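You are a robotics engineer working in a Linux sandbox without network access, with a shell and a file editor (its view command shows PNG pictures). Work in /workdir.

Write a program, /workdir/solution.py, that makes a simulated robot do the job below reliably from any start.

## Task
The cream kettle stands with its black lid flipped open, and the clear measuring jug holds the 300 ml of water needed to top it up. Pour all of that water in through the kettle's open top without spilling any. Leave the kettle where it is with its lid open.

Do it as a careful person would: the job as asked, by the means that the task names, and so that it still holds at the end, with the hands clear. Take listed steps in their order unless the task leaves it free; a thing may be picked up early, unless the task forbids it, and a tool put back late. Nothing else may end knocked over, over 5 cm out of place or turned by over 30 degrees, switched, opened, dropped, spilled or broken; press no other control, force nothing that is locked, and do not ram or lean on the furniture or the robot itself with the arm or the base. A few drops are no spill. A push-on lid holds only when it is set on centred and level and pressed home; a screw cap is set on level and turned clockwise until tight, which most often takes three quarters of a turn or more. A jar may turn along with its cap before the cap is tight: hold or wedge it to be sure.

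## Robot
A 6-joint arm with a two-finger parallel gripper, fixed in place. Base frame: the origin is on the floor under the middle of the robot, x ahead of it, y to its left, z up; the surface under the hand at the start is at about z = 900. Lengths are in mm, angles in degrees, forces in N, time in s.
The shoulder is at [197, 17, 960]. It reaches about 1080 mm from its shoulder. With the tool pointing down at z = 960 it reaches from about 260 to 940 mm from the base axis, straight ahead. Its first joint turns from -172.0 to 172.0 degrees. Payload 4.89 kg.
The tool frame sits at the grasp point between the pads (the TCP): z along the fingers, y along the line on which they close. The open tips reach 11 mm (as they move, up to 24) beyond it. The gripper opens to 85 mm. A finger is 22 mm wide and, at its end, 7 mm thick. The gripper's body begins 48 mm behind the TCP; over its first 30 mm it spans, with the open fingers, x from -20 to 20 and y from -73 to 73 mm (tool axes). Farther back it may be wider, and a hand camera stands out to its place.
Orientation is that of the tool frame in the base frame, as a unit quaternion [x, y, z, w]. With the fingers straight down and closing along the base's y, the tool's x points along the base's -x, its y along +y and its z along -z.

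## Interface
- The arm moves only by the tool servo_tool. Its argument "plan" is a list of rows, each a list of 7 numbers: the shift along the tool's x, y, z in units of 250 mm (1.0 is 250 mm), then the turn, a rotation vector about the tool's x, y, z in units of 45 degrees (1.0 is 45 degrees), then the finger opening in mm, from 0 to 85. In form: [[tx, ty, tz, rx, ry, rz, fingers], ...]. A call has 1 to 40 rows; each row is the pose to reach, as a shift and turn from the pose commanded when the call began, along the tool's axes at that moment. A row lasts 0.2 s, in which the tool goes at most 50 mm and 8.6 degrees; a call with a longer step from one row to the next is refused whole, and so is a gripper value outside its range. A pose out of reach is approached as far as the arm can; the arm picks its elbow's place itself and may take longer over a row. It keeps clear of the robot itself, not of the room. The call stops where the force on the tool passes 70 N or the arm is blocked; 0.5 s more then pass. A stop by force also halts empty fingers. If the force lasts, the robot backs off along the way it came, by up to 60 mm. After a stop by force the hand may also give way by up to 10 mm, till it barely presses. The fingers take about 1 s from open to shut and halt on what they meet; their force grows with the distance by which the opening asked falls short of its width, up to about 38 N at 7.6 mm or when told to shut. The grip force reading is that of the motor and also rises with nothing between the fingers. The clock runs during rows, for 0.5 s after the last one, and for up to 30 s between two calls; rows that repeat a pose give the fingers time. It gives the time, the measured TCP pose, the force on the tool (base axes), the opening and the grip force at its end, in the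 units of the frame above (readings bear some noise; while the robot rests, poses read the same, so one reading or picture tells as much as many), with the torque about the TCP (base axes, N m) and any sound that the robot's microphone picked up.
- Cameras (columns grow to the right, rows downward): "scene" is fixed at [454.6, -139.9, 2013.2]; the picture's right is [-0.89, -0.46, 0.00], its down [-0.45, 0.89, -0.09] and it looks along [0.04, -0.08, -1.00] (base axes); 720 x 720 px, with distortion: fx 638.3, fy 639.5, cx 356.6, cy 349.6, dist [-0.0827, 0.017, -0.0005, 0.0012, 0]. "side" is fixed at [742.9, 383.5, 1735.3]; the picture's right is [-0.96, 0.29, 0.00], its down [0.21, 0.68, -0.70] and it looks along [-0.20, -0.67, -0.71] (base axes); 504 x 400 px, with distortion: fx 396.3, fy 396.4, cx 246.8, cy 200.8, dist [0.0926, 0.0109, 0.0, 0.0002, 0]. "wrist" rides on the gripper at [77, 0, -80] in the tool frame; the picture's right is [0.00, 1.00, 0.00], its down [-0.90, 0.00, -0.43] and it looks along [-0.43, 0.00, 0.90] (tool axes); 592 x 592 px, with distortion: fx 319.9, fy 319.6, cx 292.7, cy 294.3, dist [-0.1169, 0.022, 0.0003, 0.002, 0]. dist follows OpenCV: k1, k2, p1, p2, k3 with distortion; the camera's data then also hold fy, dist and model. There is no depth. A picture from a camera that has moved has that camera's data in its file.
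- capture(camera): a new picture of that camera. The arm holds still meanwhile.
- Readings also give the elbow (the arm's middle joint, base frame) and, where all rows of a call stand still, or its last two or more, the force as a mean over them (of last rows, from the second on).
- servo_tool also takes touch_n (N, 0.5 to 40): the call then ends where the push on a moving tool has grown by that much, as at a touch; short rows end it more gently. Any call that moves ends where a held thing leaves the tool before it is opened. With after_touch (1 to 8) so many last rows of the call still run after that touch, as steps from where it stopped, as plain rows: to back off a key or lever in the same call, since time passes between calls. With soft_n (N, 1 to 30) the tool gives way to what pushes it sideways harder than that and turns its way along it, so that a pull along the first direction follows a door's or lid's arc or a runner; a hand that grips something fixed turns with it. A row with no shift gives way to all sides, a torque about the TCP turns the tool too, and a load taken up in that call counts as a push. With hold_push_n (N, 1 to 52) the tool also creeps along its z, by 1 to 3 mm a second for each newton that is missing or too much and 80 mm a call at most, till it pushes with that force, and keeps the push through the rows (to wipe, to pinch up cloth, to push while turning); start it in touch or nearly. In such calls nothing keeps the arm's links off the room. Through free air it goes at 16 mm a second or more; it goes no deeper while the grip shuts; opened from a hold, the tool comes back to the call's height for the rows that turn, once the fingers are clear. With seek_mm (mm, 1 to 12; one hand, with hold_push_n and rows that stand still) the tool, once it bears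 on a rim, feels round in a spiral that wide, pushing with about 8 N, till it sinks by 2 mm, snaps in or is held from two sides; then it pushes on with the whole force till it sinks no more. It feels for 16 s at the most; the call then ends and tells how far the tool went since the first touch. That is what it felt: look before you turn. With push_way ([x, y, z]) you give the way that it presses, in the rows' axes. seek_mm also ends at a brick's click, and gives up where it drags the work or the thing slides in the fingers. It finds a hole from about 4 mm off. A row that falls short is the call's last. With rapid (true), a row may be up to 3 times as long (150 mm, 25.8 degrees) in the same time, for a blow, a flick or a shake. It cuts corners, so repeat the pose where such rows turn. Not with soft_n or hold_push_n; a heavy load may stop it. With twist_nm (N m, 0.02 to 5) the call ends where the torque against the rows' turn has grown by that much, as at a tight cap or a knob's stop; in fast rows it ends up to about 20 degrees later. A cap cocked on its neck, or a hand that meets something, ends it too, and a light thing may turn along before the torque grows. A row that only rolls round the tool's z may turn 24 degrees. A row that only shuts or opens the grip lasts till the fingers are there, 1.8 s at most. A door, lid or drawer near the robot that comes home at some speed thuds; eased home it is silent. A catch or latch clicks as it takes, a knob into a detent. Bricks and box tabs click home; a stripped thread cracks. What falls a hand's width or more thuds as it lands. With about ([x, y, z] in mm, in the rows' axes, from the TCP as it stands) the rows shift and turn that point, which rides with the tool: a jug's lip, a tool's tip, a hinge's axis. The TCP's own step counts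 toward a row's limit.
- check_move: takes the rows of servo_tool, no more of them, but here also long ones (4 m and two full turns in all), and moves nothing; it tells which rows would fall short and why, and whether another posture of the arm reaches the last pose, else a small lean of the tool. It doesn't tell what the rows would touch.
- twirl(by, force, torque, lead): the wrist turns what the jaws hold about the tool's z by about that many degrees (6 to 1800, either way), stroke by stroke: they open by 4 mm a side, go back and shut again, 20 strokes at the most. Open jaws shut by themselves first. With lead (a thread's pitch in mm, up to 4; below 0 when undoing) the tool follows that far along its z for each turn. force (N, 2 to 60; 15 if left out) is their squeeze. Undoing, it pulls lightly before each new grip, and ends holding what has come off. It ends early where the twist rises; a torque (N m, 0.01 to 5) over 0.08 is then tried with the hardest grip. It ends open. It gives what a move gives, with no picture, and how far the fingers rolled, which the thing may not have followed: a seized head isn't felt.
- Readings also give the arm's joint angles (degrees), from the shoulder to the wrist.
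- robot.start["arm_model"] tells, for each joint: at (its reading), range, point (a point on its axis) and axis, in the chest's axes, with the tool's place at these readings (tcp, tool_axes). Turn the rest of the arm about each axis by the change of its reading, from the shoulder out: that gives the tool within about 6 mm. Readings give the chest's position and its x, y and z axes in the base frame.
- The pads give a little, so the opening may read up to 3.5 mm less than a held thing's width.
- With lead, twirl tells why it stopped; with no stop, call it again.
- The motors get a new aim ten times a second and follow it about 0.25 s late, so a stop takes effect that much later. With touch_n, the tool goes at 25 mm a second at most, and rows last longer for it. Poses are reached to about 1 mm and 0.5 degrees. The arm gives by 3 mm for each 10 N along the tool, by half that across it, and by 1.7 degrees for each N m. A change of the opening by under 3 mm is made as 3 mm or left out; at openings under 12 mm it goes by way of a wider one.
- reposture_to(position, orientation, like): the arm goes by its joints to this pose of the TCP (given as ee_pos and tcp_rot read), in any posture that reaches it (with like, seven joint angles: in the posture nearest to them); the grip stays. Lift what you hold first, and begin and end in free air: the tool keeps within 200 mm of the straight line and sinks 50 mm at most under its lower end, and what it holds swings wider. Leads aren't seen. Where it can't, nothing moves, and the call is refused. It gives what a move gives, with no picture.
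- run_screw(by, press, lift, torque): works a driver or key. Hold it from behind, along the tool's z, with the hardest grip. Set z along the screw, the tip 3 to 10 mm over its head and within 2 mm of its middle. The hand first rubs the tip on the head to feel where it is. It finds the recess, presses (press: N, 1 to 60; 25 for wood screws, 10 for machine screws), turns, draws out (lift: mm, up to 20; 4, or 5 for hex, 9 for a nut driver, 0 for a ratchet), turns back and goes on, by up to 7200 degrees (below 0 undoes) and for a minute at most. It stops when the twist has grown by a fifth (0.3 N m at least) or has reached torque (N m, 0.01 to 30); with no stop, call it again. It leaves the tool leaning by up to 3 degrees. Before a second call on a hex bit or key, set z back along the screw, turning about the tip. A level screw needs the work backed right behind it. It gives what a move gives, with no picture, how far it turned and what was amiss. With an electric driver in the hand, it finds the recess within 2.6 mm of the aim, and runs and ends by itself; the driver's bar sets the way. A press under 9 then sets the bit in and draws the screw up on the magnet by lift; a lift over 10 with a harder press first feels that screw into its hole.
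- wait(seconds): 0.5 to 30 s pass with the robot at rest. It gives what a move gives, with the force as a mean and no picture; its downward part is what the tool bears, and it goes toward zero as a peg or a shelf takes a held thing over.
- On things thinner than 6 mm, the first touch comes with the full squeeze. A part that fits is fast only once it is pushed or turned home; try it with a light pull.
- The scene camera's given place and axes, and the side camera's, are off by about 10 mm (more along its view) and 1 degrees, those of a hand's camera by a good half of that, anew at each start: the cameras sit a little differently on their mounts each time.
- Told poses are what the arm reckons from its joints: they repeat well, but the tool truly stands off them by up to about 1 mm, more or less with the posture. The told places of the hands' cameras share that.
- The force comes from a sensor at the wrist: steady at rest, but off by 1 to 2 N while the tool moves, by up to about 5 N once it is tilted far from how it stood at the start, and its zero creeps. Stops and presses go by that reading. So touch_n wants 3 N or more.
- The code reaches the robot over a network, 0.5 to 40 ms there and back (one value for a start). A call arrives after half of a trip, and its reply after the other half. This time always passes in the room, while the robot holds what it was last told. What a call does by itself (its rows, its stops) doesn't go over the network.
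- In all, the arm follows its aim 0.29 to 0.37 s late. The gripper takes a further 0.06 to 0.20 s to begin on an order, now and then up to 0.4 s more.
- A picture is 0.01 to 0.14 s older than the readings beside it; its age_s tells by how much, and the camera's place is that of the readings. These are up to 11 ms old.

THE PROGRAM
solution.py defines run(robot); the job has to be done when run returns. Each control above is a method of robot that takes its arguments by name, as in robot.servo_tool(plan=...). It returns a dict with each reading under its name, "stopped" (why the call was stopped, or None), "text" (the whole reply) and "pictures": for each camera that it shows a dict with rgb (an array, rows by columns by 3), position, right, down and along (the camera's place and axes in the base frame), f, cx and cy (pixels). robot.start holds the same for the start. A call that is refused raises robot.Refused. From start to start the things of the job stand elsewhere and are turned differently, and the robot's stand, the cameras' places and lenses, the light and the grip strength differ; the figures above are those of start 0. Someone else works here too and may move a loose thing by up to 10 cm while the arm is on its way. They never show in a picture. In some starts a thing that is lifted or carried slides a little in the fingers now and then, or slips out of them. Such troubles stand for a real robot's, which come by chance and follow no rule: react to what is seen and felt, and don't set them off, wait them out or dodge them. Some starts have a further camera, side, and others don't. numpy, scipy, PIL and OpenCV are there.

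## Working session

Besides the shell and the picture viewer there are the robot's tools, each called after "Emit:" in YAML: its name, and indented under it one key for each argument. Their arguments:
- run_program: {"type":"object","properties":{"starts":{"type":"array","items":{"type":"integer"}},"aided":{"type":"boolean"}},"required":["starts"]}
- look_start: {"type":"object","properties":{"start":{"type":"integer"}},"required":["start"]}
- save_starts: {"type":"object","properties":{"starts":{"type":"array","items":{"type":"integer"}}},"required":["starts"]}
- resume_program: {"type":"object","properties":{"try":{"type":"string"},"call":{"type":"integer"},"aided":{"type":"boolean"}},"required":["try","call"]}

Start 0 reads:
time: 0.0
ee_pos: [234.6, -309.3, 1369.3]
tcp_rot: [0.0, 1.0, -0.001, 0.001]
contact_force: [0.0, 0.0, 0.0]
torque: [0.0, 0.0, 0.0]
width: 85.3
gripper_force: 0.0
joint angles: [-82.7, -11.6, 0.0, 64.8, 53.3, 89.9, -82.7]
elbow: [56.0, 86.2, 1375.9]
chest position: [-0.1, -0.0, 960.0]
chest axes: [[1.0, -0.0002, 0.0], [0.0002, 1.0, 0.0], [0.0, 0.0, 1.0]]
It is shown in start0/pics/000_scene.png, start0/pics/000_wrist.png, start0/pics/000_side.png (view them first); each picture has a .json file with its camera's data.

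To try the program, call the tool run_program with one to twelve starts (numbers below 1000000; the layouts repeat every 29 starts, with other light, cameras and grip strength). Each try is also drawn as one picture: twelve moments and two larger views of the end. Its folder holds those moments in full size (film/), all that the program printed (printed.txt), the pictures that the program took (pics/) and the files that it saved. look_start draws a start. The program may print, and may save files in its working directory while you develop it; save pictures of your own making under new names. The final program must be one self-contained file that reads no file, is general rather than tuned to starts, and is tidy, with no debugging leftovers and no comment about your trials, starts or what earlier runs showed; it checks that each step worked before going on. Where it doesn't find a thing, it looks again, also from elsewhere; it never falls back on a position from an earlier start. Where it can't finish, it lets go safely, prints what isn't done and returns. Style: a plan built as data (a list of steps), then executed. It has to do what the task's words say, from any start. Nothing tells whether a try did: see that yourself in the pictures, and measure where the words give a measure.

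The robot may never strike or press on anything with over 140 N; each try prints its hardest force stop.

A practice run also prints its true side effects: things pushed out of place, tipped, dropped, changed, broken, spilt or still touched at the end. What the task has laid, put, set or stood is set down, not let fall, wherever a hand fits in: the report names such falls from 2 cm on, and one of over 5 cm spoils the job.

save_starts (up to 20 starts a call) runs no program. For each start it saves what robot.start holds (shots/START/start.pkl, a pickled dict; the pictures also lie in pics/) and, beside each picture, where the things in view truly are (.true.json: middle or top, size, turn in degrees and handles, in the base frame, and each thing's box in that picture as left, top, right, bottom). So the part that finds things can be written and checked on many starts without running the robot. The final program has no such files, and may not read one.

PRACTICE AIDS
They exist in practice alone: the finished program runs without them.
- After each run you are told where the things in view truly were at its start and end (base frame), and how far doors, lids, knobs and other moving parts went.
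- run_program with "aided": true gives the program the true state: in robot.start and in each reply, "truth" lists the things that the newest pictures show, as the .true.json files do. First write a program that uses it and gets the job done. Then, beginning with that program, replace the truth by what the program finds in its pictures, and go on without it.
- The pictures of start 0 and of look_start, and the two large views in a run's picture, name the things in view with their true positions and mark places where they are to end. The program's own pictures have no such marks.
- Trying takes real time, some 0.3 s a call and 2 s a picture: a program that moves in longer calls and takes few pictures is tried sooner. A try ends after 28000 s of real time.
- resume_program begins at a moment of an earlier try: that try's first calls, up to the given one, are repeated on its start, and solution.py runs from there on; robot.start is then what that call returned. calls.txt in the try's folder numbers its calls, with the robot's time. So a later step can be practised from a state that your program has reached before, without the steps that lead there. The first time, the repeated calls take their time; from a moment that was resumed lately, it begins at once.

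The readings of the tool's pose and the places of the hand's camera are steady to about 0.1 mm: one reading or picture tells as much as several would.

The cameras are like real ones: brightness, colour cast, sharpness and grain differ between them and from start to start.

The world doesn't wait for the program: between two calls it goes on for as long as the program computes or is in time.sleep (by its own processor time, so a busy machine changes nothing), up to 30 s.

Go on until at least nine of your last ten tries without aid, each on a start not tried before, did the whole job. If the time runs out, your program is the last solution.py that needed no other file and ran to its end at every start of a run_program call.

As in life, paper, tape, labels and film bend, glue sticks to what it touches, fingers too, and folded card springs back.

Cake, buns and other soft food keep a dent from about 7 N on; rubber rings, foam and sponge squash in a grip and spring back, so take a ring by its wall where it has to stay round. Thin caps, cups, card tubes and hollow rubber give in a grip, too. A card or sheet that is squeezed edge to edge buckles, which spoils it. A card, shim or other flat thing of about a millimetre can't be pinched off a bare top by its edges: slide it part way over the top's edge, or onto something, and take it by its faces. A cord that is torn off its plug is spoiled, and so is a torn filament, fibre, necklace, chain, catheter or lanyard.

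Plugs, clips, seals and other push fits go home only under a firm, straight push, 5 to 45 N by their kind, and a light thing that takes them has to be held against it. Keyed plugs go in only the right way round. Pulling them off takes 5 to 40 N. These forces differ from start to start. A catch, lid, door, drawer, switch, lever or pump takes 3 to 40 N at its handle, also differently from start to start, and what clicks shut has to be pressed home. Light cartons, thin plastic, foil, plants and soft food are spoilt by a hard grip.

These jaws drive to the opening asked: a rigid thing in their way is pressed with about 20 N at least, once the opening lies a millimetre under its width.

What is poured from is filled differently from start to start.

```bash
cd /workdir; ls -laR . | head -50; cat start0/pics/*.json; nproc; free -g; python3 -V; python3 -c "import cv2, numpy, scipy; print(cv2.__version__, numpy.__version__, scipy.__version__)"
```

```text
.:
total 16
drwxr-xr-x  4 agent agent 4096 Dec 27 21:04 .
drwxr-xr-x 22 root  root  4096 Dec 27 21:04 ..
drwxr-xr-x  2 agent agent 4096 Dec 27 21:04 pics
drwxr-xr-x  3 agent agent 4096 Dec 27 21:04 start0

./pics:
total 8
drwxr-xr-x 2 agent agent 4096 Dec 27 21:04 .
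drwxr-xr-x 4 agent agent 4096 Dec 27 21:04 ..

./start0:
total 12
drwxr-xr-x 3 agent agent 4096 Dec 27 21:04 .
drwxr-xr-x 4 agent agent 4096 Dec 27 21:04 ..
drwxr-xr-x 2 agent agent 4096 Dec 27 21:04 pics

./start0/pics:
total 1640
drwxr-xr-x 2 agent agent   4096 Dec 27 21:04 .
drwxr-xr-x 3 agent agent   4096 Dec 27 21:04 ..
-rw-r--r-- 1 agent agent    274 Jan  1  1970 000_scene.json
-rw-r--r-- 1 agent agent 816723 Jan  1  1970 000_scene.png
-rw-r--r-- 1 agent agent    268 Jan  1  1970 000_side.json
-rw-r--r-- 1 agent agent 340855 Jan  1  1970 000_side.png
-rw-r--r-- 1 agent agent    272 Jan  1  1970 000_wrist.json
-rw-r--r-- 1 agent agent 493252 Jan  1  1970 000_wrist.png
{"position": [454.6, -139.9, 2013.2], "right": [-0.8903, -0.4554, 0.0], "down": [-0.4534, 0.8865, -0.0927], "along": [0.0422, -0.0825, -0.9957], "f": 638.3, "cx": 356.6, "cy": 349.6, "fy": 639.5, "dist": [-0.0827, 0.017, -0.0005, 0.0012, 0], "model": "radial", "age_s": 0.1}{"position": [742.9, 383.5, 1735.3], "right": [-0.9567, 0.2911, 0.0], "down": [0.2076, 0.6823, -0.701], "along": [-0.204, -0.6706, -0.7132], "f": 396.3, "cx": 246.8, "cy": 200.8, "fy": 396.4, "dist": [0.0926, 0.0109, 0.0, 0.0002, 0], "model": "radial", "age_s": 0.107}{"position": [158.4, -309.2, 1449.8], "right": [0.0012, 1.0, -0.0023], "down": [0.9026, -0.0001, 0.4306], "along": [0.4306, -0.0026, -0.9026], "f": 319.9, "cx": 292.7, "cy": 294.3, "fy": 319.6, "dist": [-0.1169, 0.022, 0.0003, 0.002, 0], "model": "radial", "age_s": 0.107}2
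               total        used        free      shared  buff/cache   available
Mem:               3           0           3           0           0           3
Swap:              0           0           0
Python 3.13.15
4.12.0 2.3.5 1.16.1
```

View /workdir/start0/pics/000_scene.png

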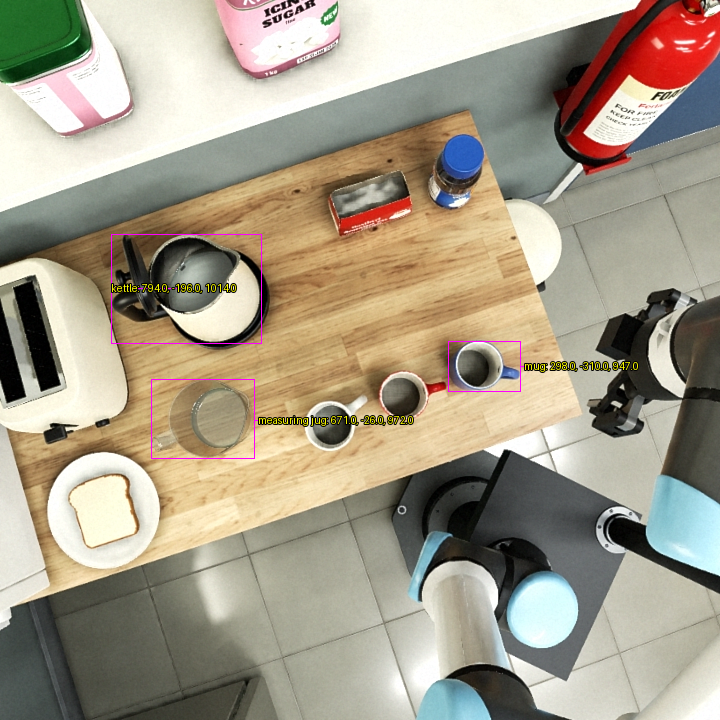

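View /workdir/start0/pics/000_wrist.png

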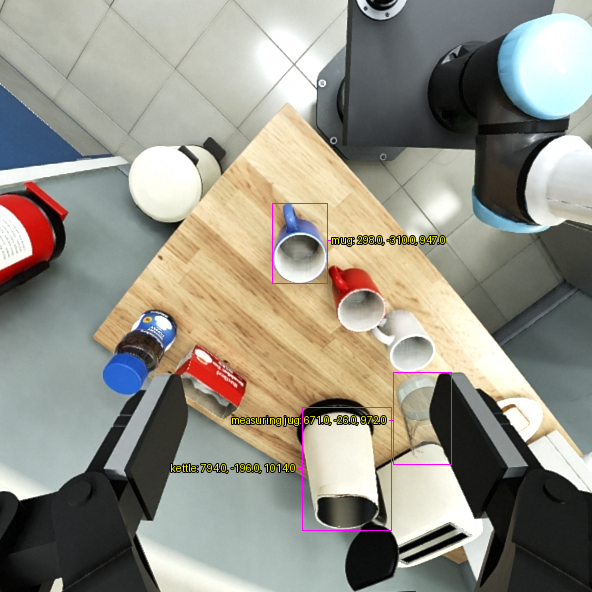

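View /workdir/start0/pics/000_side.png

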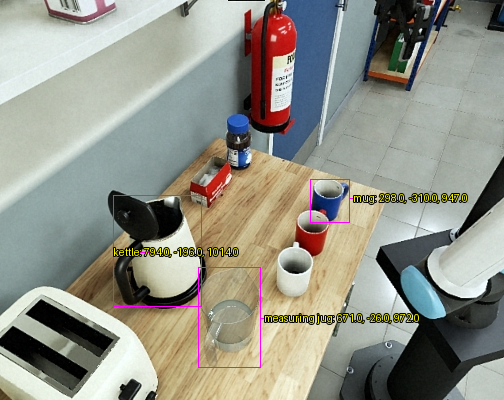

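Emit:
save_starts:
  starts: [0,1,2,3,4,5,6,7,8,9,10,11,12,13,14,15,16,17,18,19]

```text
shots/0: start.pkl, pics/000_scene.true.json, pics/000_wrist.true.json, pics/000_side.true.json
shots/1: start.pkl, pics/000_scene.true.json, pics/000_wrist.true.json, pics/000_side.true.json
shots/2: start.pkl, pics/000_scene.true.json, pics/000_wrist.true.json, pics/000_side.true.json
shots/3: start.pkl, pics/000_scene.true.json, pics/000_wrist.true.json, pics/000_side.true.json
shots/4: start.pkl, pics/000_scene.true.json, pics/000_wrist.true.json, pics/000_side.true.json
shots/5: start.pkl, pics/000_scene.true.json, pics/000_wrist.true.json, pics/000_side.true.json
shots/6: start.pkl, pics/000_scene.true.json, pics/000_wrist.true.json, pics/000_side.true.json
shots/7: start.pkl, pics/000_scene.true.json, pics/000_wrist.true.json, pics/000_side.true.json
shots/8: start.pkl, pics/000_scene.true.json, pics/000_wrist.true.json, pics/000_side.true.json
shots/9: start.pkl, pics/000_scene.true.json, pics/000_wrist.true.json, pics/000_side.true.json
shots/10: start.pkl, pics/000_scene.true.json, pics/000_wrist.true.json, pics/000_side.true.json
shots/11: start.pkl, pics/000_scene.true.json, pics/000_wrist.true.json, pics/000_side.true.json
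shots/12: start.pkl, pics/000_scene.true.json, pics/000_wrist.true.json, pics/000_side.true.json
shots/13: start.pkl, pics/000_scene.true.json, pics/000_wrist.true.json, pics/000_side.true.json
shots/14: start.pkl, pics/000_scene.true.json, pics/000_wrist.true.json, pics/000_side.true.json
shots/15: start.pkl, pics/000_scene.true.json, pics/000_wrist.true.json, pics/000_side.true.json
shots/16: start.pkl, pics/000_scene.true.json, pics/000_wrist.true.json, pics/000_side.true.json
shots/17: start.pkl, pics/000_scene.true.json, pics/000_wrist.true.json, pics/000_side.true.json
shots/18: start.pkl, pics/000_scene.true.json, pics/000_wrist.true.json, pics/000_side.true.json
shots/19: start.pkl, pics/000_scene.true.json, pics/000_wrist.true.json, pics/000_side.true.json
```

```bash
cd /workdir; ls -R shots/0 shots/1; cat shots/0/pics/000_scene.true.json; echo; python3 -c "
import pickle
d=pickle.load(open('shots/0/start.pkl','rb'))
for k,v in d.items():
    if k=='pictures':
        for c,p in v.items(): print(c,{a:(b.shape if a=='rgb' else b) for a,b in p.items()})
    else: print(k,':',v)
"
```

```text
shots/0:
pics
start.pkl

shots/0/pics:
000_scene.json
000_scene.png
000_scene.true.json
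000_side.json
000_side.png
000_side.true.json
000_wrist.json
000_wrist.png
000_wrist.true.json

shots/1:
pics
start.pkl

shots/1/pics:
000_scene.json
000_scene.png
000_scene.true.json
000_side.json
000_side.png
000_side.true.json
000_wrist.json
000_wrist.png
000_wrist.true.json
{"time_s": 0.0, "things": [{"name": "measuring jug", "centre": [671.0, -26.0, 972.0], "size": [173.0, 120.0, 145.0], "yaw": 52.0, "tilt": 0, "foot_top_z": [900.0, 1045.0], "handles": [[721.0, 38.0, 980.0]], "box": [151, 379, 254, 458]}, {"name": "kettle", "centre": [794.0, -196.0, 1014.0], "size": [219.0, 156.0, 196.0], "yaw": 45.0, "tilt": 0, "foot_top_z": [916.0, 1112.0], "handles": [[860.0, -130.0, 1029.0]], "box": [111, 234, 261, 343]}, {"name": "mug", "centre": [298.0, -310.0, 947.0], "size": [116.0, 78.0, 95.0], "yaw": -165.0, "tilt": 0, "foot_top_z": [900.0, 995.0], "handles": [[246.0, -324.0, 955.0]], "box": [448, 341, 520, 391]}]}
stopped : None
text : time: 0.0
ee_pos: [234.6, -309.3, 1369.3]
tcp_rot: [0.0, 1.0, -0.001, 0.001]
contact_force: [0.0, 0.0, 0.0]
torque: [0.0, 0.0, 0.0]
width: 85.3
gripper_force: 0.0
joint angles: [-82.7, -11.6, 0.0, 64.8, 53.3, 89.9, -82.7]
elbow: [56.0, 86.2, 1375.9]
chest position: [-0.1, -0.0, 960.0]
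chest axes: [[1.0, -0.0002, 0.0], [0.0002, 1.0, 0.0], [0.0, 0.0, 1.0]]
time : 0.0
ee_pos : [234.6, -309.3, 1369.3]
tcp_rot : [0.0, 1.0, -0.001, 0.001]
contact_force : [0.0, 0.0, 0.0]
torque : [0.0, 0.0, 0.0]
width : 85.3
gripper_force : 0.0
joint angles : [-82.7, -11.6, 0.0, 64.8, 53.3, 89.9, -82.7]
elbow : [56.0, 86.2, 1375.9]
chest position : [-0.1, -0.0, 960.0]
chest axes : [[1.0, -0.0002, 0.0], [0.0002, 1.0, 0.0], [0.0, 0.0, 1.0]]
scene {'position': array([ 454.6, -139.9, 2013.2]), 'right': array([-0.8903, -0.4554,  0.    ]), 'down': array([-0.4534,  0.8865, -0.0927]), 'along': array([ 0.0422, -0.0825, -0.9957]), 'f': 638.3, 'cx': 356.6, 'cy': 349.6, 'fy': 639.5, 'dist': array([-0.0827,  0.017 , -0.0005,  0.0012,  0.    ]), 'model': 'radial', 'age_s': 0.1, 'rgb': (720, 720, 3)}
wrist {'position': array([ 158.4, -309.2, 1449.8]), 'right': array([ 0.0012,  1.    , -0.0023]), 'down': array([ 9.026e-01, -1.000e-04,  4.306e-01]), 'along': array([ 0.4306, -0.0026, -0.9026]), 'f': 319.9, 'cx': 292.7, 'cy': 294.3, 'fy': 319.6, 'dist': array([-0.1169,  0.022 ,  0.0003,  0.002 ,  0.    ]), 'model': 'radial', 'age_s': 0.107, 'rgb': (592, 592, 3)}
side {'position': array([ 742.9,  383.5, 1735.3]), 'right': array([-0.9567,  0.2911,  0.    ]), 'down': array([ 0.2076,  0.6823, -0.701 ]), 'along': array([-0.204 , -0.6706, -0.7132]), 'f': 396.3, 'cx': 246.8, 'cy': 200.8, 'fy': 396.4, 'dist': array([0.0926, 0.0109, 0.    , 0.0002, 0.    ]), 'model': 'radial', 'age_s': 0.107, 'rgb': (400, 504, 3)}
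arm_model : {'at': [-82.74, -11.61, 0.0, 64.79, 53.29, 89.95, -82.72], 'range': [[-170.0, 170.0], [-95.0, 112.0], [0.0, 0.0], [2.0, 164.0], [-66.0, 273.0], [-170.0, 170.0], [-175.0, 175.0]], 'point': [[60.0, 0.0, 0.0], [196.9, 17.4, 0.0], [196.9, 17.4, 0.0], [56.1, 85.7, 416.3], [95.8, -225.6, 651.2], [221.8, -209.5, 651.2], [234.5, -308.9, 551.4]], 'axis': [[0.0, 0.0, 1.0], [0.992, 0.1264, 0.0], [0.0, 0.0, 0.0], [0.992, 0.1264, 0.0], [-0.992, -0.1264, 0.0], [-0.1264, 0.992, -0.002], [0.0011, -0.0018, -1.0]], 'slides': [False, False, False, False, False, False, False], 'tcp': [234.7, -309.1, 409.4], 'tool_axes': [[-1.0, 0.0004, -0.0011], [0.0004, 1.0, -0.0018], [0.0011, -0.0018, -1.0]]}
```

Emit:
save_starts:
  starts: [20,21,22,23,24,25,26,27,28,29,30,31,32,33,34,35,36,37,38,39]

```text
shots/20: start.pkl, pics/000_scene.true.json, pics/000_wrist.true.json, pics/000_side.true.json
shots/21: start.pkl, pics/000_scene.true.json, pics/000_wrist.true.json, pics/000_side.true.json
shots/22: start.pkl, pics/000_scene.true.json, pics/000_wrist.true.json, pics/000_side.true.json
shots/23: start.pkl, pics/000_scene.true.json, pics/000_wrist.true.json, pics/000_side.true.json
shots/24: start.pkl, pics/000_scene.true.json, pics/000_wrist.true.json, pics/000_side.true.json
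shots/25: start.pkl, pics/000_scene.true.json, pics/000_wrist.true.json, pics/000_side.true.json
shots/26: start.pkl, pics/000_scene.true.json, pics/000_wrist.true.json, pics/000_side.true.json
shots/27: start.pkl, pics/000_scene.true.json, pics/000_wrist.true.json, pics/000_side.true.json
shots/28: start.pkl, pics/000_scene.true.json, pics/000_wrist.true.json, pics/000_side.true.json
shots/29: start.pkl, pics/000_scene.true.json, pics/000_wrist.true.json, pics/000_side.true.json
shots/30: start.pkl, pics/000_scene.true.json, pics/000_wrist.true.json, pics/000_side.true.json
shots/31: start.pkl, pics/000_scene.true.json, pics/000_wrist.true.json, pics/000_side.true.json
shots/32: start.pkl, pics/000_scene.true.json, pics/000_wrist.true.json, pics/000_side.true.json
shots/33: start.pkl, pics/000_scene.true.json, pics/000_wrist.true.json, pics/000_side.true.json
shots/34: start.pkl, pics/000_scene.true.json, pics/000_wrist.true.json, pics/000_side.true.json
shots/35: start.pkl, pics/000_scene.true.json, pics/000_wrist.true.json, pics/000_side.true.json
shots/36: start.pkl, pics/000_scene.true.json, pics/000_wrist.true.json, pics/000_side.true.json
shots/37: start.pkl, pics/000_scene.true.json, pics/000_wrist.true.json, pics/000_side.true.json
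shots/38: start.pkl, pics/000_scene.true.json, pics/000_wrist.true.json, pics/000_side.true.json
shots/39: start.pkl, pics/000_scene.true.json, pics/000_wrist.true.json, pics/000_side.true.json
```

```bash
cd /workdir; mkdir -p dev; cat > dev/list.py <<'E'
import pickle,json,glob,os,numpy as np
for s in sorted(int(x) for x in os.listdir('shots')):
    d=pickle.load(open(f'shots/{s}/start.pkl','rb'))
    t=json.load(open(f'shots/{s}/pics/000_scene.true.json'))['things']
    print(s,list(d['pictures']),d['ee_pos'],d['tcp_rot'],d['joint angles'],d['chest position'],d['arm_model']['point'][0], d['pictures']['scene']['position'], d['pictures']['scene']['rgb'].shape, d['pictures']['wrist']['rgb'].shape, d['pictures']['wrist']['f'])
    for x in t: print('     ',x['name'],x['centre'],x['size'],x['yaw'],x['foot_top_z'],x.get('handles'))
E
python3 dev/list.py
```

```text
0 ['scene', 'wrist', 'side'] [234.6, -309.3, 1369.3] [0.0, 1.0, -0.001, 0.001] [-82.7, -11.6, 0.0, 64.8, 53.3, 89.9, -82.7] [-0.1, -0.0, 960.0] [60.0, 0.0, 0.0] [ 454.6 -139.9 2013.2] (720, 720, 3) (592, 592, 3) 319.9
      measuring jug [671.0, -26.0, 972.0] [173.0, 120.0, 145.0] 52.0 [900.0, 1045.0] [[721.0, 38.0, 980.0]]
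      kettle [794.0, -196.0, 1014.0] [219.0, 156.0, 196.0] 45.0 [916.0, 1112.0] [[860.0, -130.0, 1029.0]]
      mug [298.0, -310.0, 947.0] [116.0, 78.0, 95.0] -165.0 [900.0, 995.0] [[246.0, -324.0, 955.0]]
1 ['scene', 'wrist', 'side'] [279.0, -269.7, 1323.1] [0.0, 1.0, 0.0, 0.0] [-73.6, -16.2, 0.0, 76.0, 59.8, 90.0, -73.6] [-0.1, 0.2, 960.0] [60.0, 0.0, 0.0] [ 911.4  412.8 1486.4] (720, 720, 3) (592, 592, 3) 319.9
      measuring jug [569.0, -23.0, 972.0] [173.0, 120.0, 145.0] 139.0 [900.0, 1045.0] [[508.0, 29.0, 980.0]]
      kettle [724.0, -196.0, 1014.0] [219.0, 156.0, 196.0] 45.0 [916.0, 1112.0] [[790.0, -130.0, 1029.0]]
      mug [227.0, -310.0, 947.0] [116.0, 78.0, 95.0] -165.0 [900.0, 995.0] [[176.0, -324.0, 955.0]]
      mug [320.0, -218.0, 947.0] [116.0, 78.0, 95.0] -140.0 [900.0, 995.0] [[279.0, -252.0, 955.0]]
      lid [488.0, -516.0, 1053.0] [66.0, 65.0, 26.0] -135.0 [1040.0, 1066.0] None
      mug [412.0, -126.0, 947.0] [116.0, 78.0, 95.0] -115.0 [900.0, 995.0] [[389.0, -174.0, 955.0]]
2 ['scene', 'wrist', 'side'] [345.0, -177.4, 1348.6] [0.0, 1.0, 0.0, 0.0] [-55.4, -15.8, 0.0, 71.4, 55.6, 90.0, -55.4] [0.1, -0.1, 959.8] [60.0, 0.0, 0.0] [  76.   512.7 1425.7] (720, 720, 3) (592, 592, 3) 319.9
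      measuring jug [594.0, 122.0, 972.0] [173.0, 120.0, 145.0] -44.0 [900.0, 1045.0] [[651.0, 66.0, 980.0]]
      kettle [831.0, -88.0, 1014.0] [219.0, 156.0, 196.0] 45.0 [916.0, 1112.0] [[897.0, -22.0, 1029.0]]
      mug [336.0, -202.0, 947.0] [116.0, 78.0, 95.0] -165.0 [900.0, 995.0] [[284.0, -216.0, 955.0]]
      mug [427.0, -111.0, 947.0] [116.0, 78.0, 95.0] -140.0 [900.0, 995.0] [[386.0, -145.0, 955.0]]
      bag of sugar [699.0, -308.0, 1569.0] [91.0, 64.0, 138.0] 51.0 [1500.0, 1638.0] None
3 ['scene', 'wrist', 'side'] [311.0, -231.8, 1322.5] [0.0, 1.0, 0.0, -0.001] [-65.8, -16.9, 0.0, 76.6, 59.6, 90.1, -65.8] [-0.0, -0.1, 959.9] [60.0, 0.0, 0.0] [ 681.8  501.7 1516. ] (720, 720, 3) (592, 592, 3) 319.9
      measuring jug [691.0, -51.0, 972.0] [173.0, 120.0, 145.0] -35.0 [900.0, 1045.0] [[757.0, -96.0, 980.0]]
      kettle [845.0, -235.0, 1014.0] [219.0, 156.0, 196.0] 45.0 [916.0, 1112.0] [[911.0, -169.0, 1029.0]]
      mug [350.0, -349.0, 947.0] [116.0, 78.0, 95.0] -165.0 [900.0, 995.0] [[298.0, -363.0, 955.0]]
      mug [441.0, -257.0, 947.0] [116.0, 78.0, 95.0] -140.0 [900.0, 995.0] [[400.0, -291.0, 955.0]]
4 ['scene', 'wrist', 'side'] [355.9, -251.1, 1370.8] [0.001, 1.0, 0.0, 0.0] [-60.5, -7.1, 0.0, 61.0, 53.9, 90.0, -60.4] [-0.0, 0.1, 959.9] [60.0, 0.0, 0.0] [ 827.4  589.2 1382.8] (720, 720, 3) (592, 592, 3) 319.9
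      measuring jug [647.0, 20.0, 972.0] [173.0, 120.0, 145.0] -114.0 [900.0, 1045.0] [[615.0, -54.0, 980.0]]
      kettle [851.0, -241.0, 1014.0] [219.0, 156.0, 196.0] 45.0 [916.0, 1112.0] [[917.0, -175.0, 1029.0]]
      bag of sugar [699.0, -379.0, 1569.0] [91.0, 64.0, 138.0] 51.0 [1500.0, 1638.0] None
      mug [447.0, -263.0, 947.0] [116.0, 78.0, 95.0] -140.0 [900.0, 995.0] [[405.0, -297.0, 955.0]]
      mug [355.0, -355.0, 947.0] [116.0, 78.0, 95.0] -165.0 [900.0, 995.0] [[304.0, -369.0, 955.0]]
5 ['scene', 'wrist', 'side'] [364.7, 131.3, 1323.0] [-0.001, 1.0, 0.0, 0.0] [-0.5, -18.2, 0.0, 77.3, 59.1, 90.0, -0.6] [0.1, 0.1, 960.2] [60.0, 0.0, 0.0] [ 781.7  120.7 1957.8] (720, 720, 3) (592, 592, 3) 319.9
      measuring jug [669.0, -49.0, 972.0] [173.0, 120.0, 145.0] -65.0 [900.0, 1045.0] [[703.0, -122.0, 980.0]]
      kettle [823.0, -213.0, 1014.0] [219.0, 156.0, 196.0] 45.0 [916.0, 1112.0] [[889.0, -146.0, 1029.0]]
6 ['scene', 'wrist', 'side'] [387.6, -15.7, 1322.6] [0.001, 1.0, 0.0, 0.0] [-26.9, -18.7, 0.0, 77.7, 58.9, 90.0, -26.8] [-0.1, -0.2, 960.2] [60.0, 0.0, 0.0] [ 647.4  -83.9 1978.4] (720, 720, 3) (592, 592, 3) 319.9
      measuring jug [603.0, -57.0, 972.0] [173.0, 120.0, 145.0] -135.0 [900.0, 1045.0] [[546.0, -114.0, 980.0]]
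      kettle [811.0, -271.0, 1014.0] [219.0, 156.0, 196.0] 45.0 [916.0, 1112.0] [[877.0, -205.0, 1029.0]]
      mug [499.0, -202.0, 947.0] [116.0, 78.0, 95.0] -115.0 [900.0, 995.0] [[476.0, -250.0, 955.0]]
7 ['scene', 'wrist', 'side'] [377.4, 89.6, 1322.8] [0.0, 1.0, 0.0, 0.0] [-8.2, -18.5, 0.0, 77.5, 59.0, 90.0, -8.2] [-0.0, -0.0, 960.2] [60.0, 0.0, 0.0] [ 835.1  707.4 1443.4] (720, 720, 3) (592, 592, 3) 319.9
      measuring jug [685.0, 66.0, 972.0] [173.0, 120.0, 145.0] -106.0 [900.0, 1045.0] [[663.0, -11.0, 980.0]]
      kettle [873.0, -188.0, 1014.0] [219.0, 156.0, 196.0] 45.0 [916.0, 1112.0] [[939.0, -122.0, 1029.0]]
8 ['scene', 'wrist', 'side'] [331.8, -201.2, 1342.9] [0.0, 1.0, 0.0, 0.0] [-59.8, -15.9, 0.0, 72.4, 56.5, 90.0, -59.9] [-0.1, 0.0, 960.2] [60.0, 0.0, 0.0] [ 950.5  464.5 1430.6] (720, 720, 3) (592, 592, 3) 319.9
      measuring jug [513.0, 4.0, 972.0] [173.0, 120.0, 145.0] -120.0 [900.0, 1045.0] [[473.0, -65.0, 980.0]]
      kettle [693.0, -227.0, 1014.0] [219.0, 156.0, 196.0] 45.0 [916.0, 1112.0] [[759.0, -161.0, 1029.0]]
      mug [288.0, -250.0, 947.0] [116.0, 78.0, 95.0] -140.0 [900.0, 995.0] [[247.0, -284.0, 955.0]]
      bag of sugar [628.0, -379.0, 1569.0] [91.0, 64.0, 138.0] 51.0 [1500.0, 1638.0] None
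      mug [380.0, -158.0, 947.0] [116.0, 78.0, 95.0] -115.0 [900.0, 995.0] [[357.0, -206.0, 955.0]]Traceback (most recent call last):
  File "/workdir/dev/list.py", line 6, in <module>
    for x in t: print('     ',x['name'],x['centre'],x['size'],x['yaw'],x['foot_top_z'],x.get('handles'))
                                                    ~^^^^^^^^
KeyError: 'size'
```

```bash
cd /workdir; cat > dev/list.py <<'E'
import pickle,json,glob,os,numpy as np
for s in sorted(int(x) for x in os.listdir('shots')):
    d=pickle.load(open(f'shots/{s}/start.pkl','rb'))
    T={}
    for c in d['pictures']:
        for x in json.load(open(f'shots/{s}/pics/000_{c}.true.json'))['things']:
            if 'size' not in x and s<12: print(x)
            T.setdefault(x['name'],x)
    j=T.get('measuring jug',{});k=T.get('kettle',{})
    print(s,len(d['pictures']),np.round(d['ee_pos']),'J',j.get('centre'),j.get('yaw'),j.get('size'),'K',k.get('centre'),k.get('yaw'), 'cam',np.round(d['pictures']['scene']['position']), list(T))
E
python3 dev/list.py
cat > dev/sheet.py <<'E'
import sys,cv2,numpy as np
out=sys.argv[1]; cols=int(sys.argv[2]); sz=int(sys.argv[3]); fs=sys.argv[4:]
ims=[]
for f in fs:
    im=cv2.imread(f); h,w=im.shape[:2]; s=sz/max(h,w); im=cv2.resize(im,(int(w*s),int(h*s)),interpolation=cv2.INTER_AREA if s<1 else cv2.INTER_CUBIC)
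    c=np.zeros((sz,sz,3),np.uint8); c[:im.shape[0],:im.shape[1]]=im
    cv2.putText(c,f[-34:],(3,14),0,0.45,(0,255,255),1); ims.append(c)
while len(ims)%cols: ims.append(np.zeros((sz,sz,3),np.uint8))
cv2.imwrite(out,np.vstack([np.hstack(ims[i:i+cols]) for i in range(0,len(ims),cols)]))
E
python3 dev/sheet.py /tmp/a.png 4 480 $(for i in $(seq 1 12); do echo shots/$i/pics/000_scene.png; done)
```

```text
0 3 [ 235. -309. 1369.] J [671.0, -26.0, 972.0] 52.0 [173.0, 120.0, 145.0] K [794.0, -196.0, 1014.0] 45.0 cam [ 455. -140. 2013.] ['measuring jug', 'kettle', 'mug']
1 3 [ 279. -270. 1323.] J [569.0, -23.0, 972.0] 139.0 [173.0, 120.0, 145.0] K [724.0, -196.0, 1014.0] 45.0 cam [ 911.  413. 1486.] ['measuring jug', 'kettle', 'mug', 'lid']
2 3 [ 345. -177. 1349.] J [594.0, 122.0, 972.0] -44.0 [173.0, 120.0, 145.0] K [831.0, -88.0, 1014.0] 45.0 cam [  76.  513. 1426.] ['measuring jug', 'kettle', 'mug', 'bag of sugar']
3 3 [ 311. -232. 1322.] J [691.0, -51.0, 972.0] -35.0 [173.0, 120.0, 145.0] K [845.0, -235.0, 1014.0] 45.0 cam [ 682.  502. 1516.] ['measuring jug', 'kettle', 'mug']
4 3 [ 356. -251. 1371.] J [647.0, 20.0, 972.0] -114.0 [173.0, 120.0, 145.0] K [851.0, -241.0, 1014.0] 45.0 cam [ 827.  589. 1383.] ['measuring jug', 'kettle', 'bag of sugar', 'mug']
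5 3 [ 365.  131. 1323.] J [669.0, -49.0, 972.0] -65.0 [173.0, 120.0, 145.0] K [823.0, -213.0, 1014.0] 45.0 cam [ 782.  121. 1958.] ['measuring jug', 'kettle']
6 3 [ 388.  -16. 1323.] J [603.0, -57.0, 972.0] -135.0 [173.0, 120.0, 145.0] K [811.0, -271.0, 1014.0] 45.0 cam [ 647.  -84. 1978.] ['measuring jug', 'kettle', 'mug']
7 3 [ 377.   90. 1323.] J [685.0, 66.0, 972.0] -106.0 [173.0, 120.0, 145.0] K [873.0, -188.0, 1014.0] 45.0 cam [ 835.  707. 1443.] ['measuring jug', 'kettle']
{'name': 'kettle lid', 'centre': [708.0, -211.0, 1172.0], 'handles': [[723.0, -196.0, 1192.0]], 'moves': 'turns', 'axis': [-0.71, 0.71, 0.0], 'pivot': [714.0, -206.0, 1115.0], 'now': 82.0, 'shut_open': [0.0, 82.0], 'box': [55, 351, 172, 463]}
{'name': 'kettle lid', 'centre': [708.0, -211.0, 1172.0], 'handles': [[723.0, -196.0, 1192.0]], 'moves': 'turns', 'axis': [-0.71, 0.71, 0.0], 'pivot': [714.0, -206.0, 1115.0], 'now': 82.0, 'shut_open': [0.0, 82.0], 'box': [258, 471, 321, 550]}
{'name': 'kettle lid', 'centre': [708.0, -211.0, 1172.0], 'handles': [[723.0, -196.0, 1192.0]], 'moves': 'turns', 'axis': [-0.71, 0.71, 0.0], 'pivot': [714.0, -206.0, 1115.0], 'now': 82.0, 'shut_open': [0.0, 82.0], 'box': [237, 97, 260, 147]}
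8 3 [ 332. -201. 1343.] J [513.0, 4.0, 972.0] -120.0 [173.0, 120.0, 145.0] K [693.0, -227.0, 1014.0] 45.0 cam [ 950.  464. 1431.] ['measuring jug', 'kettle', 'mug', 'bag of sugar', 'kettle lid']
{'name': 'kettle lid', 'centre': [766.0, -196.0, 1172.0], 'handles': [[782.0, -182.0, 1192.0]], 'moves': 'turns', 'axis': [-0.71, 0.71, 0.0], 'pivot': [773.0, -191.0, 1115.0], 'now': 82.0, 'shut_open': [0.0, 82.0], 'box': [295, 45, 339, 162]}
{'name': 'kettle lid', 'centre': [766.0, -196.0, 1172.0], 'handles': [[782.0, -182.0, 1192.0]], 'moves': 'turns', 'axis': [-0.71, 0.71, 0.0], 'pivot': [773.0, -191.0, 1115.0], 'now': 82.0, 'shut_open': [0.0, 82.0], 'box': [165, 487, 234, 580]}
{'name': 'kettle lid', 'centre': [766.0, -196.0, 1172.0], 'handles': [[782.0, -182.0, 1192.0]], 'moves': 'turns', 'axis': [-0.71, 0.71, 0.0], 'pivot': [773.0, -191.0, 1115.0], 'now': 82.0, 'shut_open': [0.0, 82.0], 'box': [118, 210, 173, 240]}
9 3 [ 382.  -64. 1323.] J [570.0, -6.0, 972.0] 100.0 [173.0, 120.0, 145.0] K [751.0, -212.0, 1014.0] 45.0 cam [ 339.   66. 1909.] ['measuring jug', 'kettle', 'mug', 'kettle lid']
10 3 [ 375.  -99. 1375.] J [657.0, -30.0, 972.0] 59.0 [173.0, 120.0, 145.0] K [797.0, -187.0, 1014.0] 45.0 cam [ 608.  128. 1915.] ['measuring jug', 'kettle', 'bag of sugar', 'mug']
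11 3 [ 387.  -22. 1322.] J [649.0, 25.0, 972.0] -51.0 [173.0, 120.0, 145.0] K [801.0, -189.0, 1014.0] 45.0 cam [ 701. -242. 1944.] ['measuring jug', 'kettle', 'mug']
12 3 [ 345. -178. 1323.] J [637.0, -20.0, 972.0] 134.0 [173.0, 120.0, 145.0] K [793.0, -197.0, 1014.0] 45.0 cam [ 742.  528. 1512.] ['measuring jug', 'kettle', 'mug']
13 3 [ 381.  -71. 1323.] J [586.0, -87.0, 972.0] -46.0 [173.0, 120.0, 145.0] K [722.0, -268.0, 1014.0] 45.0 cam [ 375. -298. 1918.] ['measuring jug', 'kettle', 'mug', 'kettle lid']
14 3 [ 363. -233. 1366.] J [529.0, -4.0, 972.0] 142.0 [173.0, 120.0, 145.0] K [754.0, -215.0, 1014.0] 45.0 cam [ 448.  570. 1520.] ['measuring jug', 'kettle', 'bag of sugar', 'mug', 'tea tin']
15 3 [ 388.  -13. 1323.] J [538.0, -263.0, 972.0] -112.0 [173.0, 120.0, 145.0] K [777.0, -142.0, 1014.0] 45.0 cam [ 285.  -87. 1914.] ['measuring jug', 'kettle', 'mug', 'kettle lid']
16 3 [ 260. -288. 1385.] J [634.0, 53.0, 972.0] 39.0 [173.0, 120.0, 145.0] K [779.0, -169.0, 1014.0] 45.0 cam [ 810.  565. 1494.] ['measuring jug', 'kettle', 'mug']
17 3 [ 339. -332. 1323.] J [708.0, -4.0, 972.0] -47.0 [173.0, 120.0, 145.0] K [832.0, -222.0, 1014.0] 45.0 cam [ 401.  852. 1628.] ['measuring jug', 'kettle', 'mug', 'lid', 'bag of sugar']
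18 3 [ 280. -380. 1352.] J [611.0, -38.0, 972.0] -140.0 [173.0, 120.0, 145.0] K [809.0, -252.0, 1014.0] 45.0 cam [ 519.  537. 1437.] ['measuring jug', 'kettle', 'mug']
19 3 [ 388.    9. 1366.] J [582.0, 24.0, 972.0] -42.0 [173.0, 120.0, 145.0] K [768.0, -152.0, 1014.0] 45.0 cam [ 125.  842. 1640.] ['measuring jug', 'kettle', 'mug']
20 3 [ 319.  222. 1323.] J [567.0, -8.0, 972.0] 143.0 [173.0, 120.0, 145.0] K [729.0, -191.0, 1014.0] 45.0 cam [1073.  440. 1529.] ['measuring jug', 'kettle']
21 3 [ 343.  182. 1375.] J [572.0, -44.0, 972.0] -37.0 [173.0, 120.0, 145.0] K [801.0, -262.0, 1014.0] 45.0 cam [ 648.  -23. 2040.] ['measuring jug', 'kettle']
22 3 [ 324. -213. 1323.] J [681.0, -208.0, 972.0] 135.0 [173.0, 120.0, 145.0] K [846.0, -307.0, 1014.0] 45.0 cam [ 706.   56. 1934.] ['measuring jug', 'kettle', 'mug']
23 3 [ 378.   88. 1324.] J [682.0, 56.0, 972.0] 136.0 [173.0, 120.0, 145.0] K [816.0, -174.0, 1014.0] 45.0 cam [ 604.  169. 1942.] ['measuring jug', 'kettle', 'mug']
24 3 [ 352. -164. 1323.] J [629.0, -109.0, 972.0] -84.0 [173.0, 120.0, 145.0] K [775.0, -285.0, 1014.0] 45.0 cam [ 326.  453. 1471.] ['measuring jug', 'kettle', 'mug']
25 3 [ 280.  269. 1323.] J [608.0, 133.0, 972.0] -63.0 [173.0, 120.0, 145.0] K [821.0, -140.0, 1014.0] 45.0 cam [ 708.   66. 2038.] ['measuring jug', 'kettle']
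26 3 [ 384.   53. 1323.] J [746.0, 102.0, 972.0] -49.0 [173.0, 120.0, 145.0] K [867.0, -123.0, 1014.0] 45.0 cam [ 547.  694. 1498.] ['measuring jug', 'kettle', 'mug']
27 3 [ 375.  -99. 1372.] J [589.0, 51.0, 972.0] 170.0 [173.0, 120.0, 145.0] K [739.0, -129.0, 1014.0] 45.0 cam [ 865.  578. 1478.] ['measuring jug', 'kettle', 'bag of sugar', 'kettle lid', 'mug']
28 3 [ 383.   55. 1347.] J [670.0, 3.0, 972.0] 133.0 [173.0, 120.0, 145.0] K [809.0, -252.0, 1014.0] 45.0 cam [ 974.  518. 1516.] ['measuring jug', 'kettle']
29 3 [ 387.  -23. 1323.] J [671.0, -26.0, 972.0] 52.0 [173.0, 120.0, 145.0] K [794.0, -196.0, 1014.0] 45.0 cam [ -18. -830. 1643.] ['measuring jug', 'kettle', 'mug']
30 3 [ 351. -164. 1342.] J [569.0, -23.0, 972.0] 139.0 [173.0, 120.0, 145.0] K [724.0, -196.0, 1014.0] 45.0 cam [ 449. -256. 1936.] ['measuring jug', 'kettle', 'mug', 'bag of sugar', 'kettle lid']
31 3 [ 362. -141. 1348.] J [594.0, 122.0, 972.0] -44.0 [173.0, 120.0, 145.0] K [831.0, -88.0, 1014.0] 45.0 cam [ 758.  662. 1515.] ['measuring jug', 'kettle', 'mug', 'bag of sugar']
32 3 [ 431.  100. 1323.] J [691.0, -51.0, 972.0] -35.0 [173.0, 120.0, 145.0] K [845.0, -235.0, 1014.0] 45.0 cam [ 483.  586. 1518.] ['measuring jug', 'kettle']
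33 3 [ 322.  216. 1323.] J [647.0, 20.0, 972.0] -114.0 [173.0, 120.0, 145.0] K [851.0, -241.0, 1014.0] 45.0 cam [1087.  603. 1517.] ['measuring jug', 'kettle']
34 3 [ 383.  -61. 1343.] J [669.0, -49.0, 972.0] -65.0 [173.0, 120.0, 145.0] K [823.0, -213.0, 1014.0] 45.0 cam [ 454.  558. 1455.] ['measuring jug', 'kettle', 'mug']
35 3 [ 248. -404. 1377.] J [603.0, -57.0, 972.0] -135.0 [173.0, 120.0, 145.0] K [811.0, -271.0, 1014.0] 45.0 cam [ 644.  469. 1537.] ['measuring jug', 'kettle', 'lid', 'mug']
36 3 [ 375.  100. 1323.] J [685.0, 66.0, 972.0] -106.0 [173.0, 120.0, 145.0] K [873.0, -188.0, 1014.0] 45.0 cam [ 247.  540. 1539.] ['measuring jug', 'kettle']
37 3 [ 366.  127. 1323.] J [513.0, 4.0, 972.0] -120.0 [173.0, 120.0, 145.0] K [693.0, -227.0, 1014.0] 45.0 cam [ 776.  596. 1428.] ['measuring jug', 'kettle']
38 3 [ 373. -107. 1365.] J [570.0, -6.0, 972.0] 100.0 [173.0, 120.0, 145.0] K [751.0, -212.0, 1014.0] 45.0 cam [ 564.    0. 1962.] ['measuring jug', 'kettle', 'bag of sugar', 'mug', 'kettle lid']
39 3 [ 350.  168. 1323.] J [657.0, -30.0, 972.0] 59.0 [173.0, 120.0, 145.0] K [797.0, -187.0, 1014.0] 45.0 cam [ 312. -710. 1494.] ['measuring jug', 'kettle']
```

View /tmp/a.png

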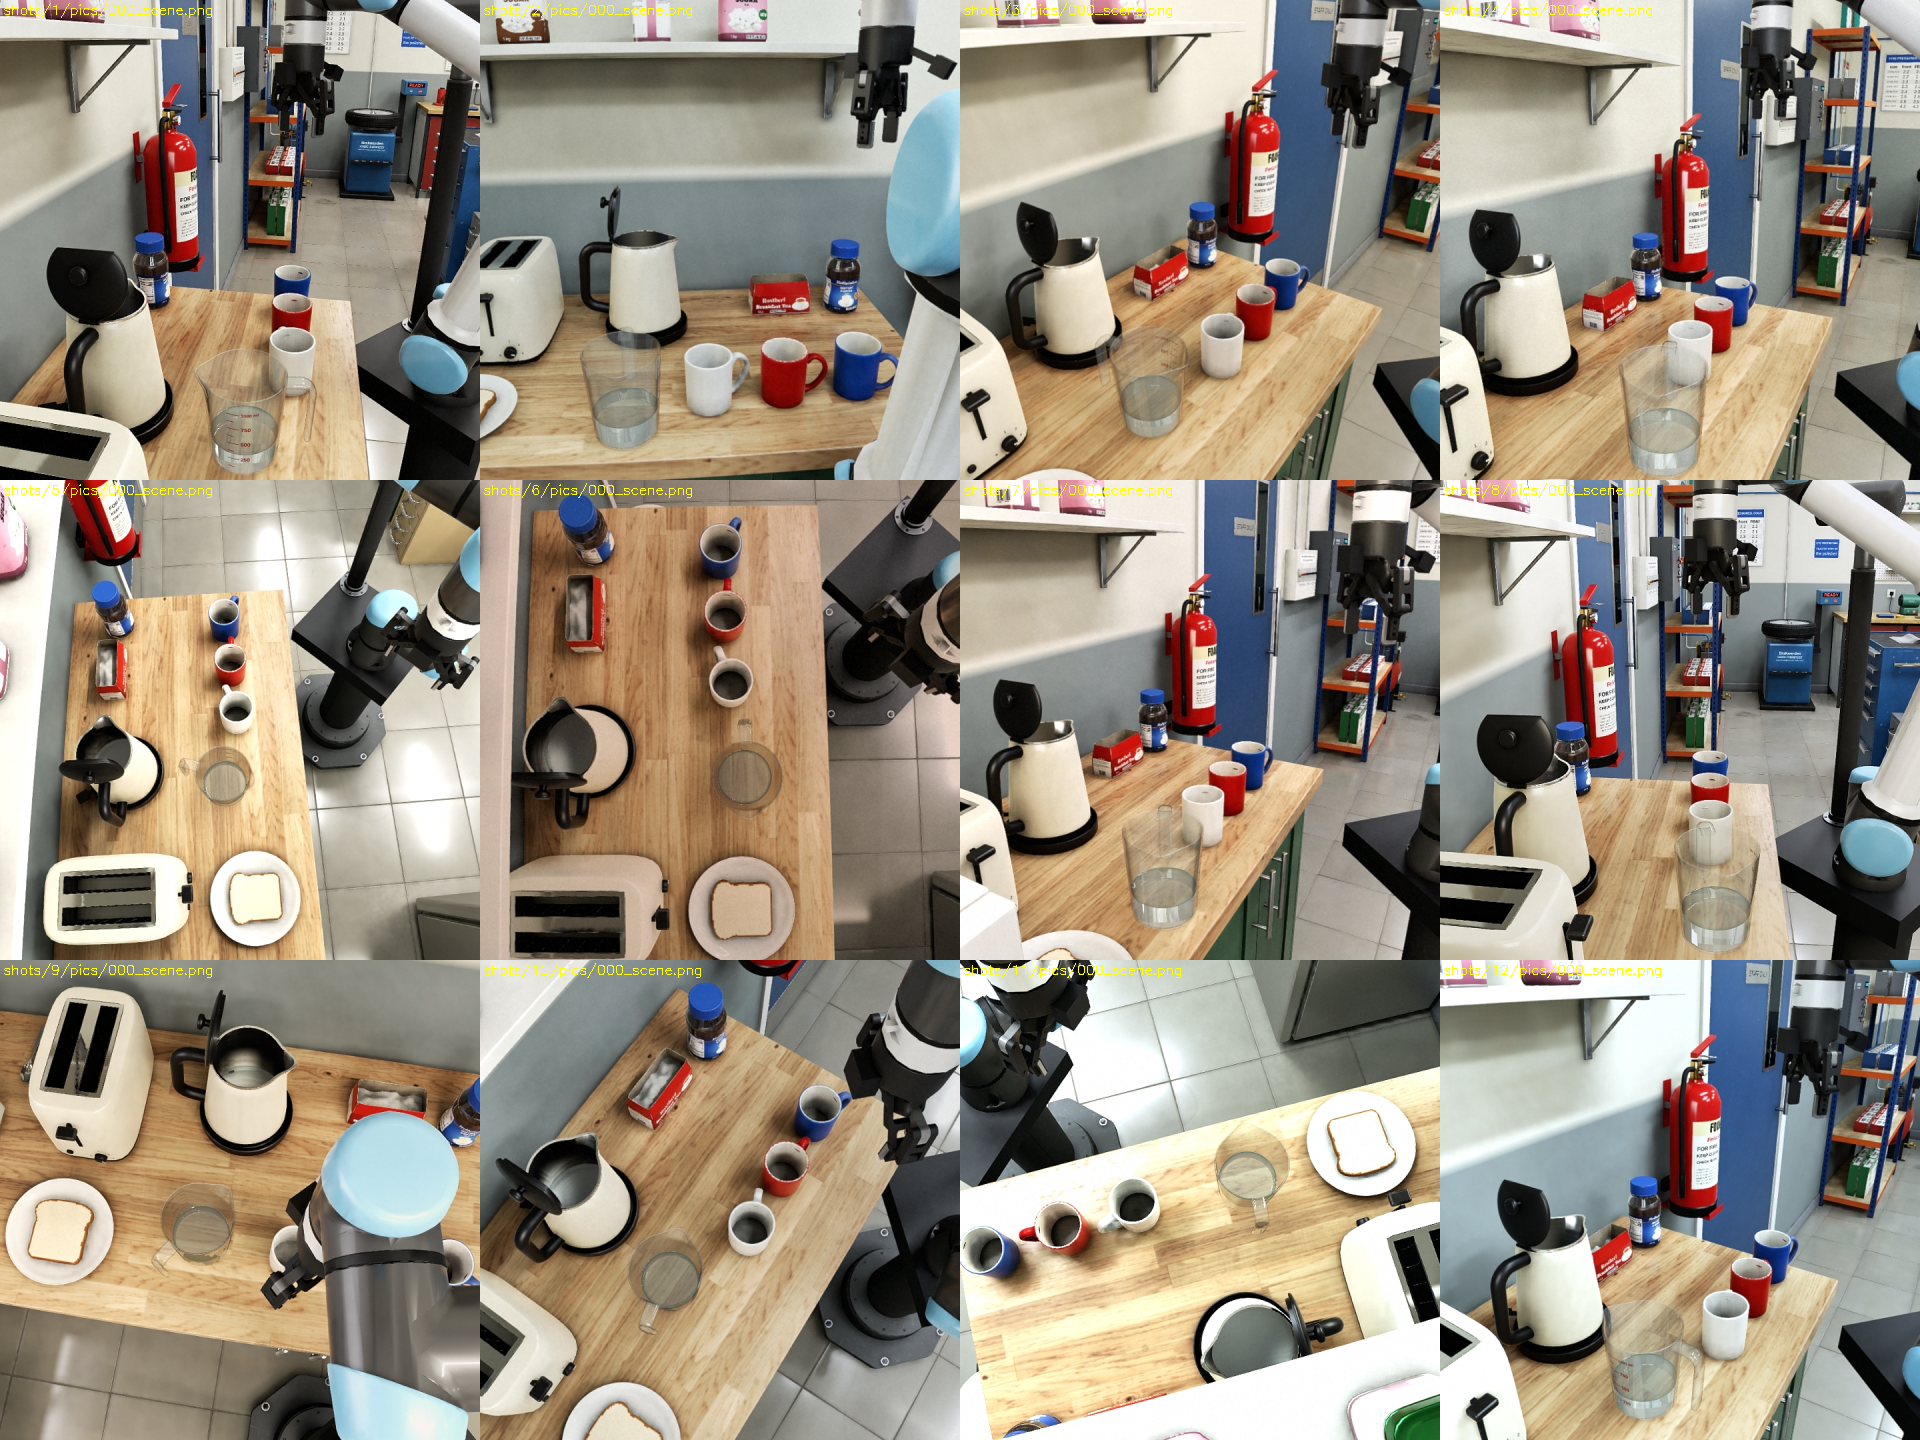

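```bash
cd /workdir; cat > dev/crop.py <<'E'
import sys,cv2,json,numpy as np
ims=[]
name=sys.argv[1]
for s in sys.argv[2:]:
    im=cv2.imread(f'shots/{s}/pics/000_scene.png')
    t=[x for x in json.load(open(f'shots/{s}/pics/000_scene.true.json'))['things'] if x['name']==name][0]
    l,tp,r,b=t['box']; cx,cy=(l+r)//2,(tp+b)//2; h=int(max(r-l,b-tp)*.6)
    im=cv2.copyMakeBorder(im,300,300,300,300,0)
    c=im[cy-h+300:cy+h+300,cx-h+300:cx+h+300]
    c=cv2.resize(c,(600,600),interpolation=cv2.INTER_CUBIC); cv2.putText(c,f"{s} yaw {t['yaw']}",(3,20),0,.7,(0,255,255),2); ims.append(c)
cv2.imwrite('/tmp/a.png',np.vstack([np.hstack(ims[i:i+3]) for i in range(0,len(ims),3)]))
E
python3 dev/crop.py "measuring jug" 1 12 14 20 6 15
```

```text
(no output)
```

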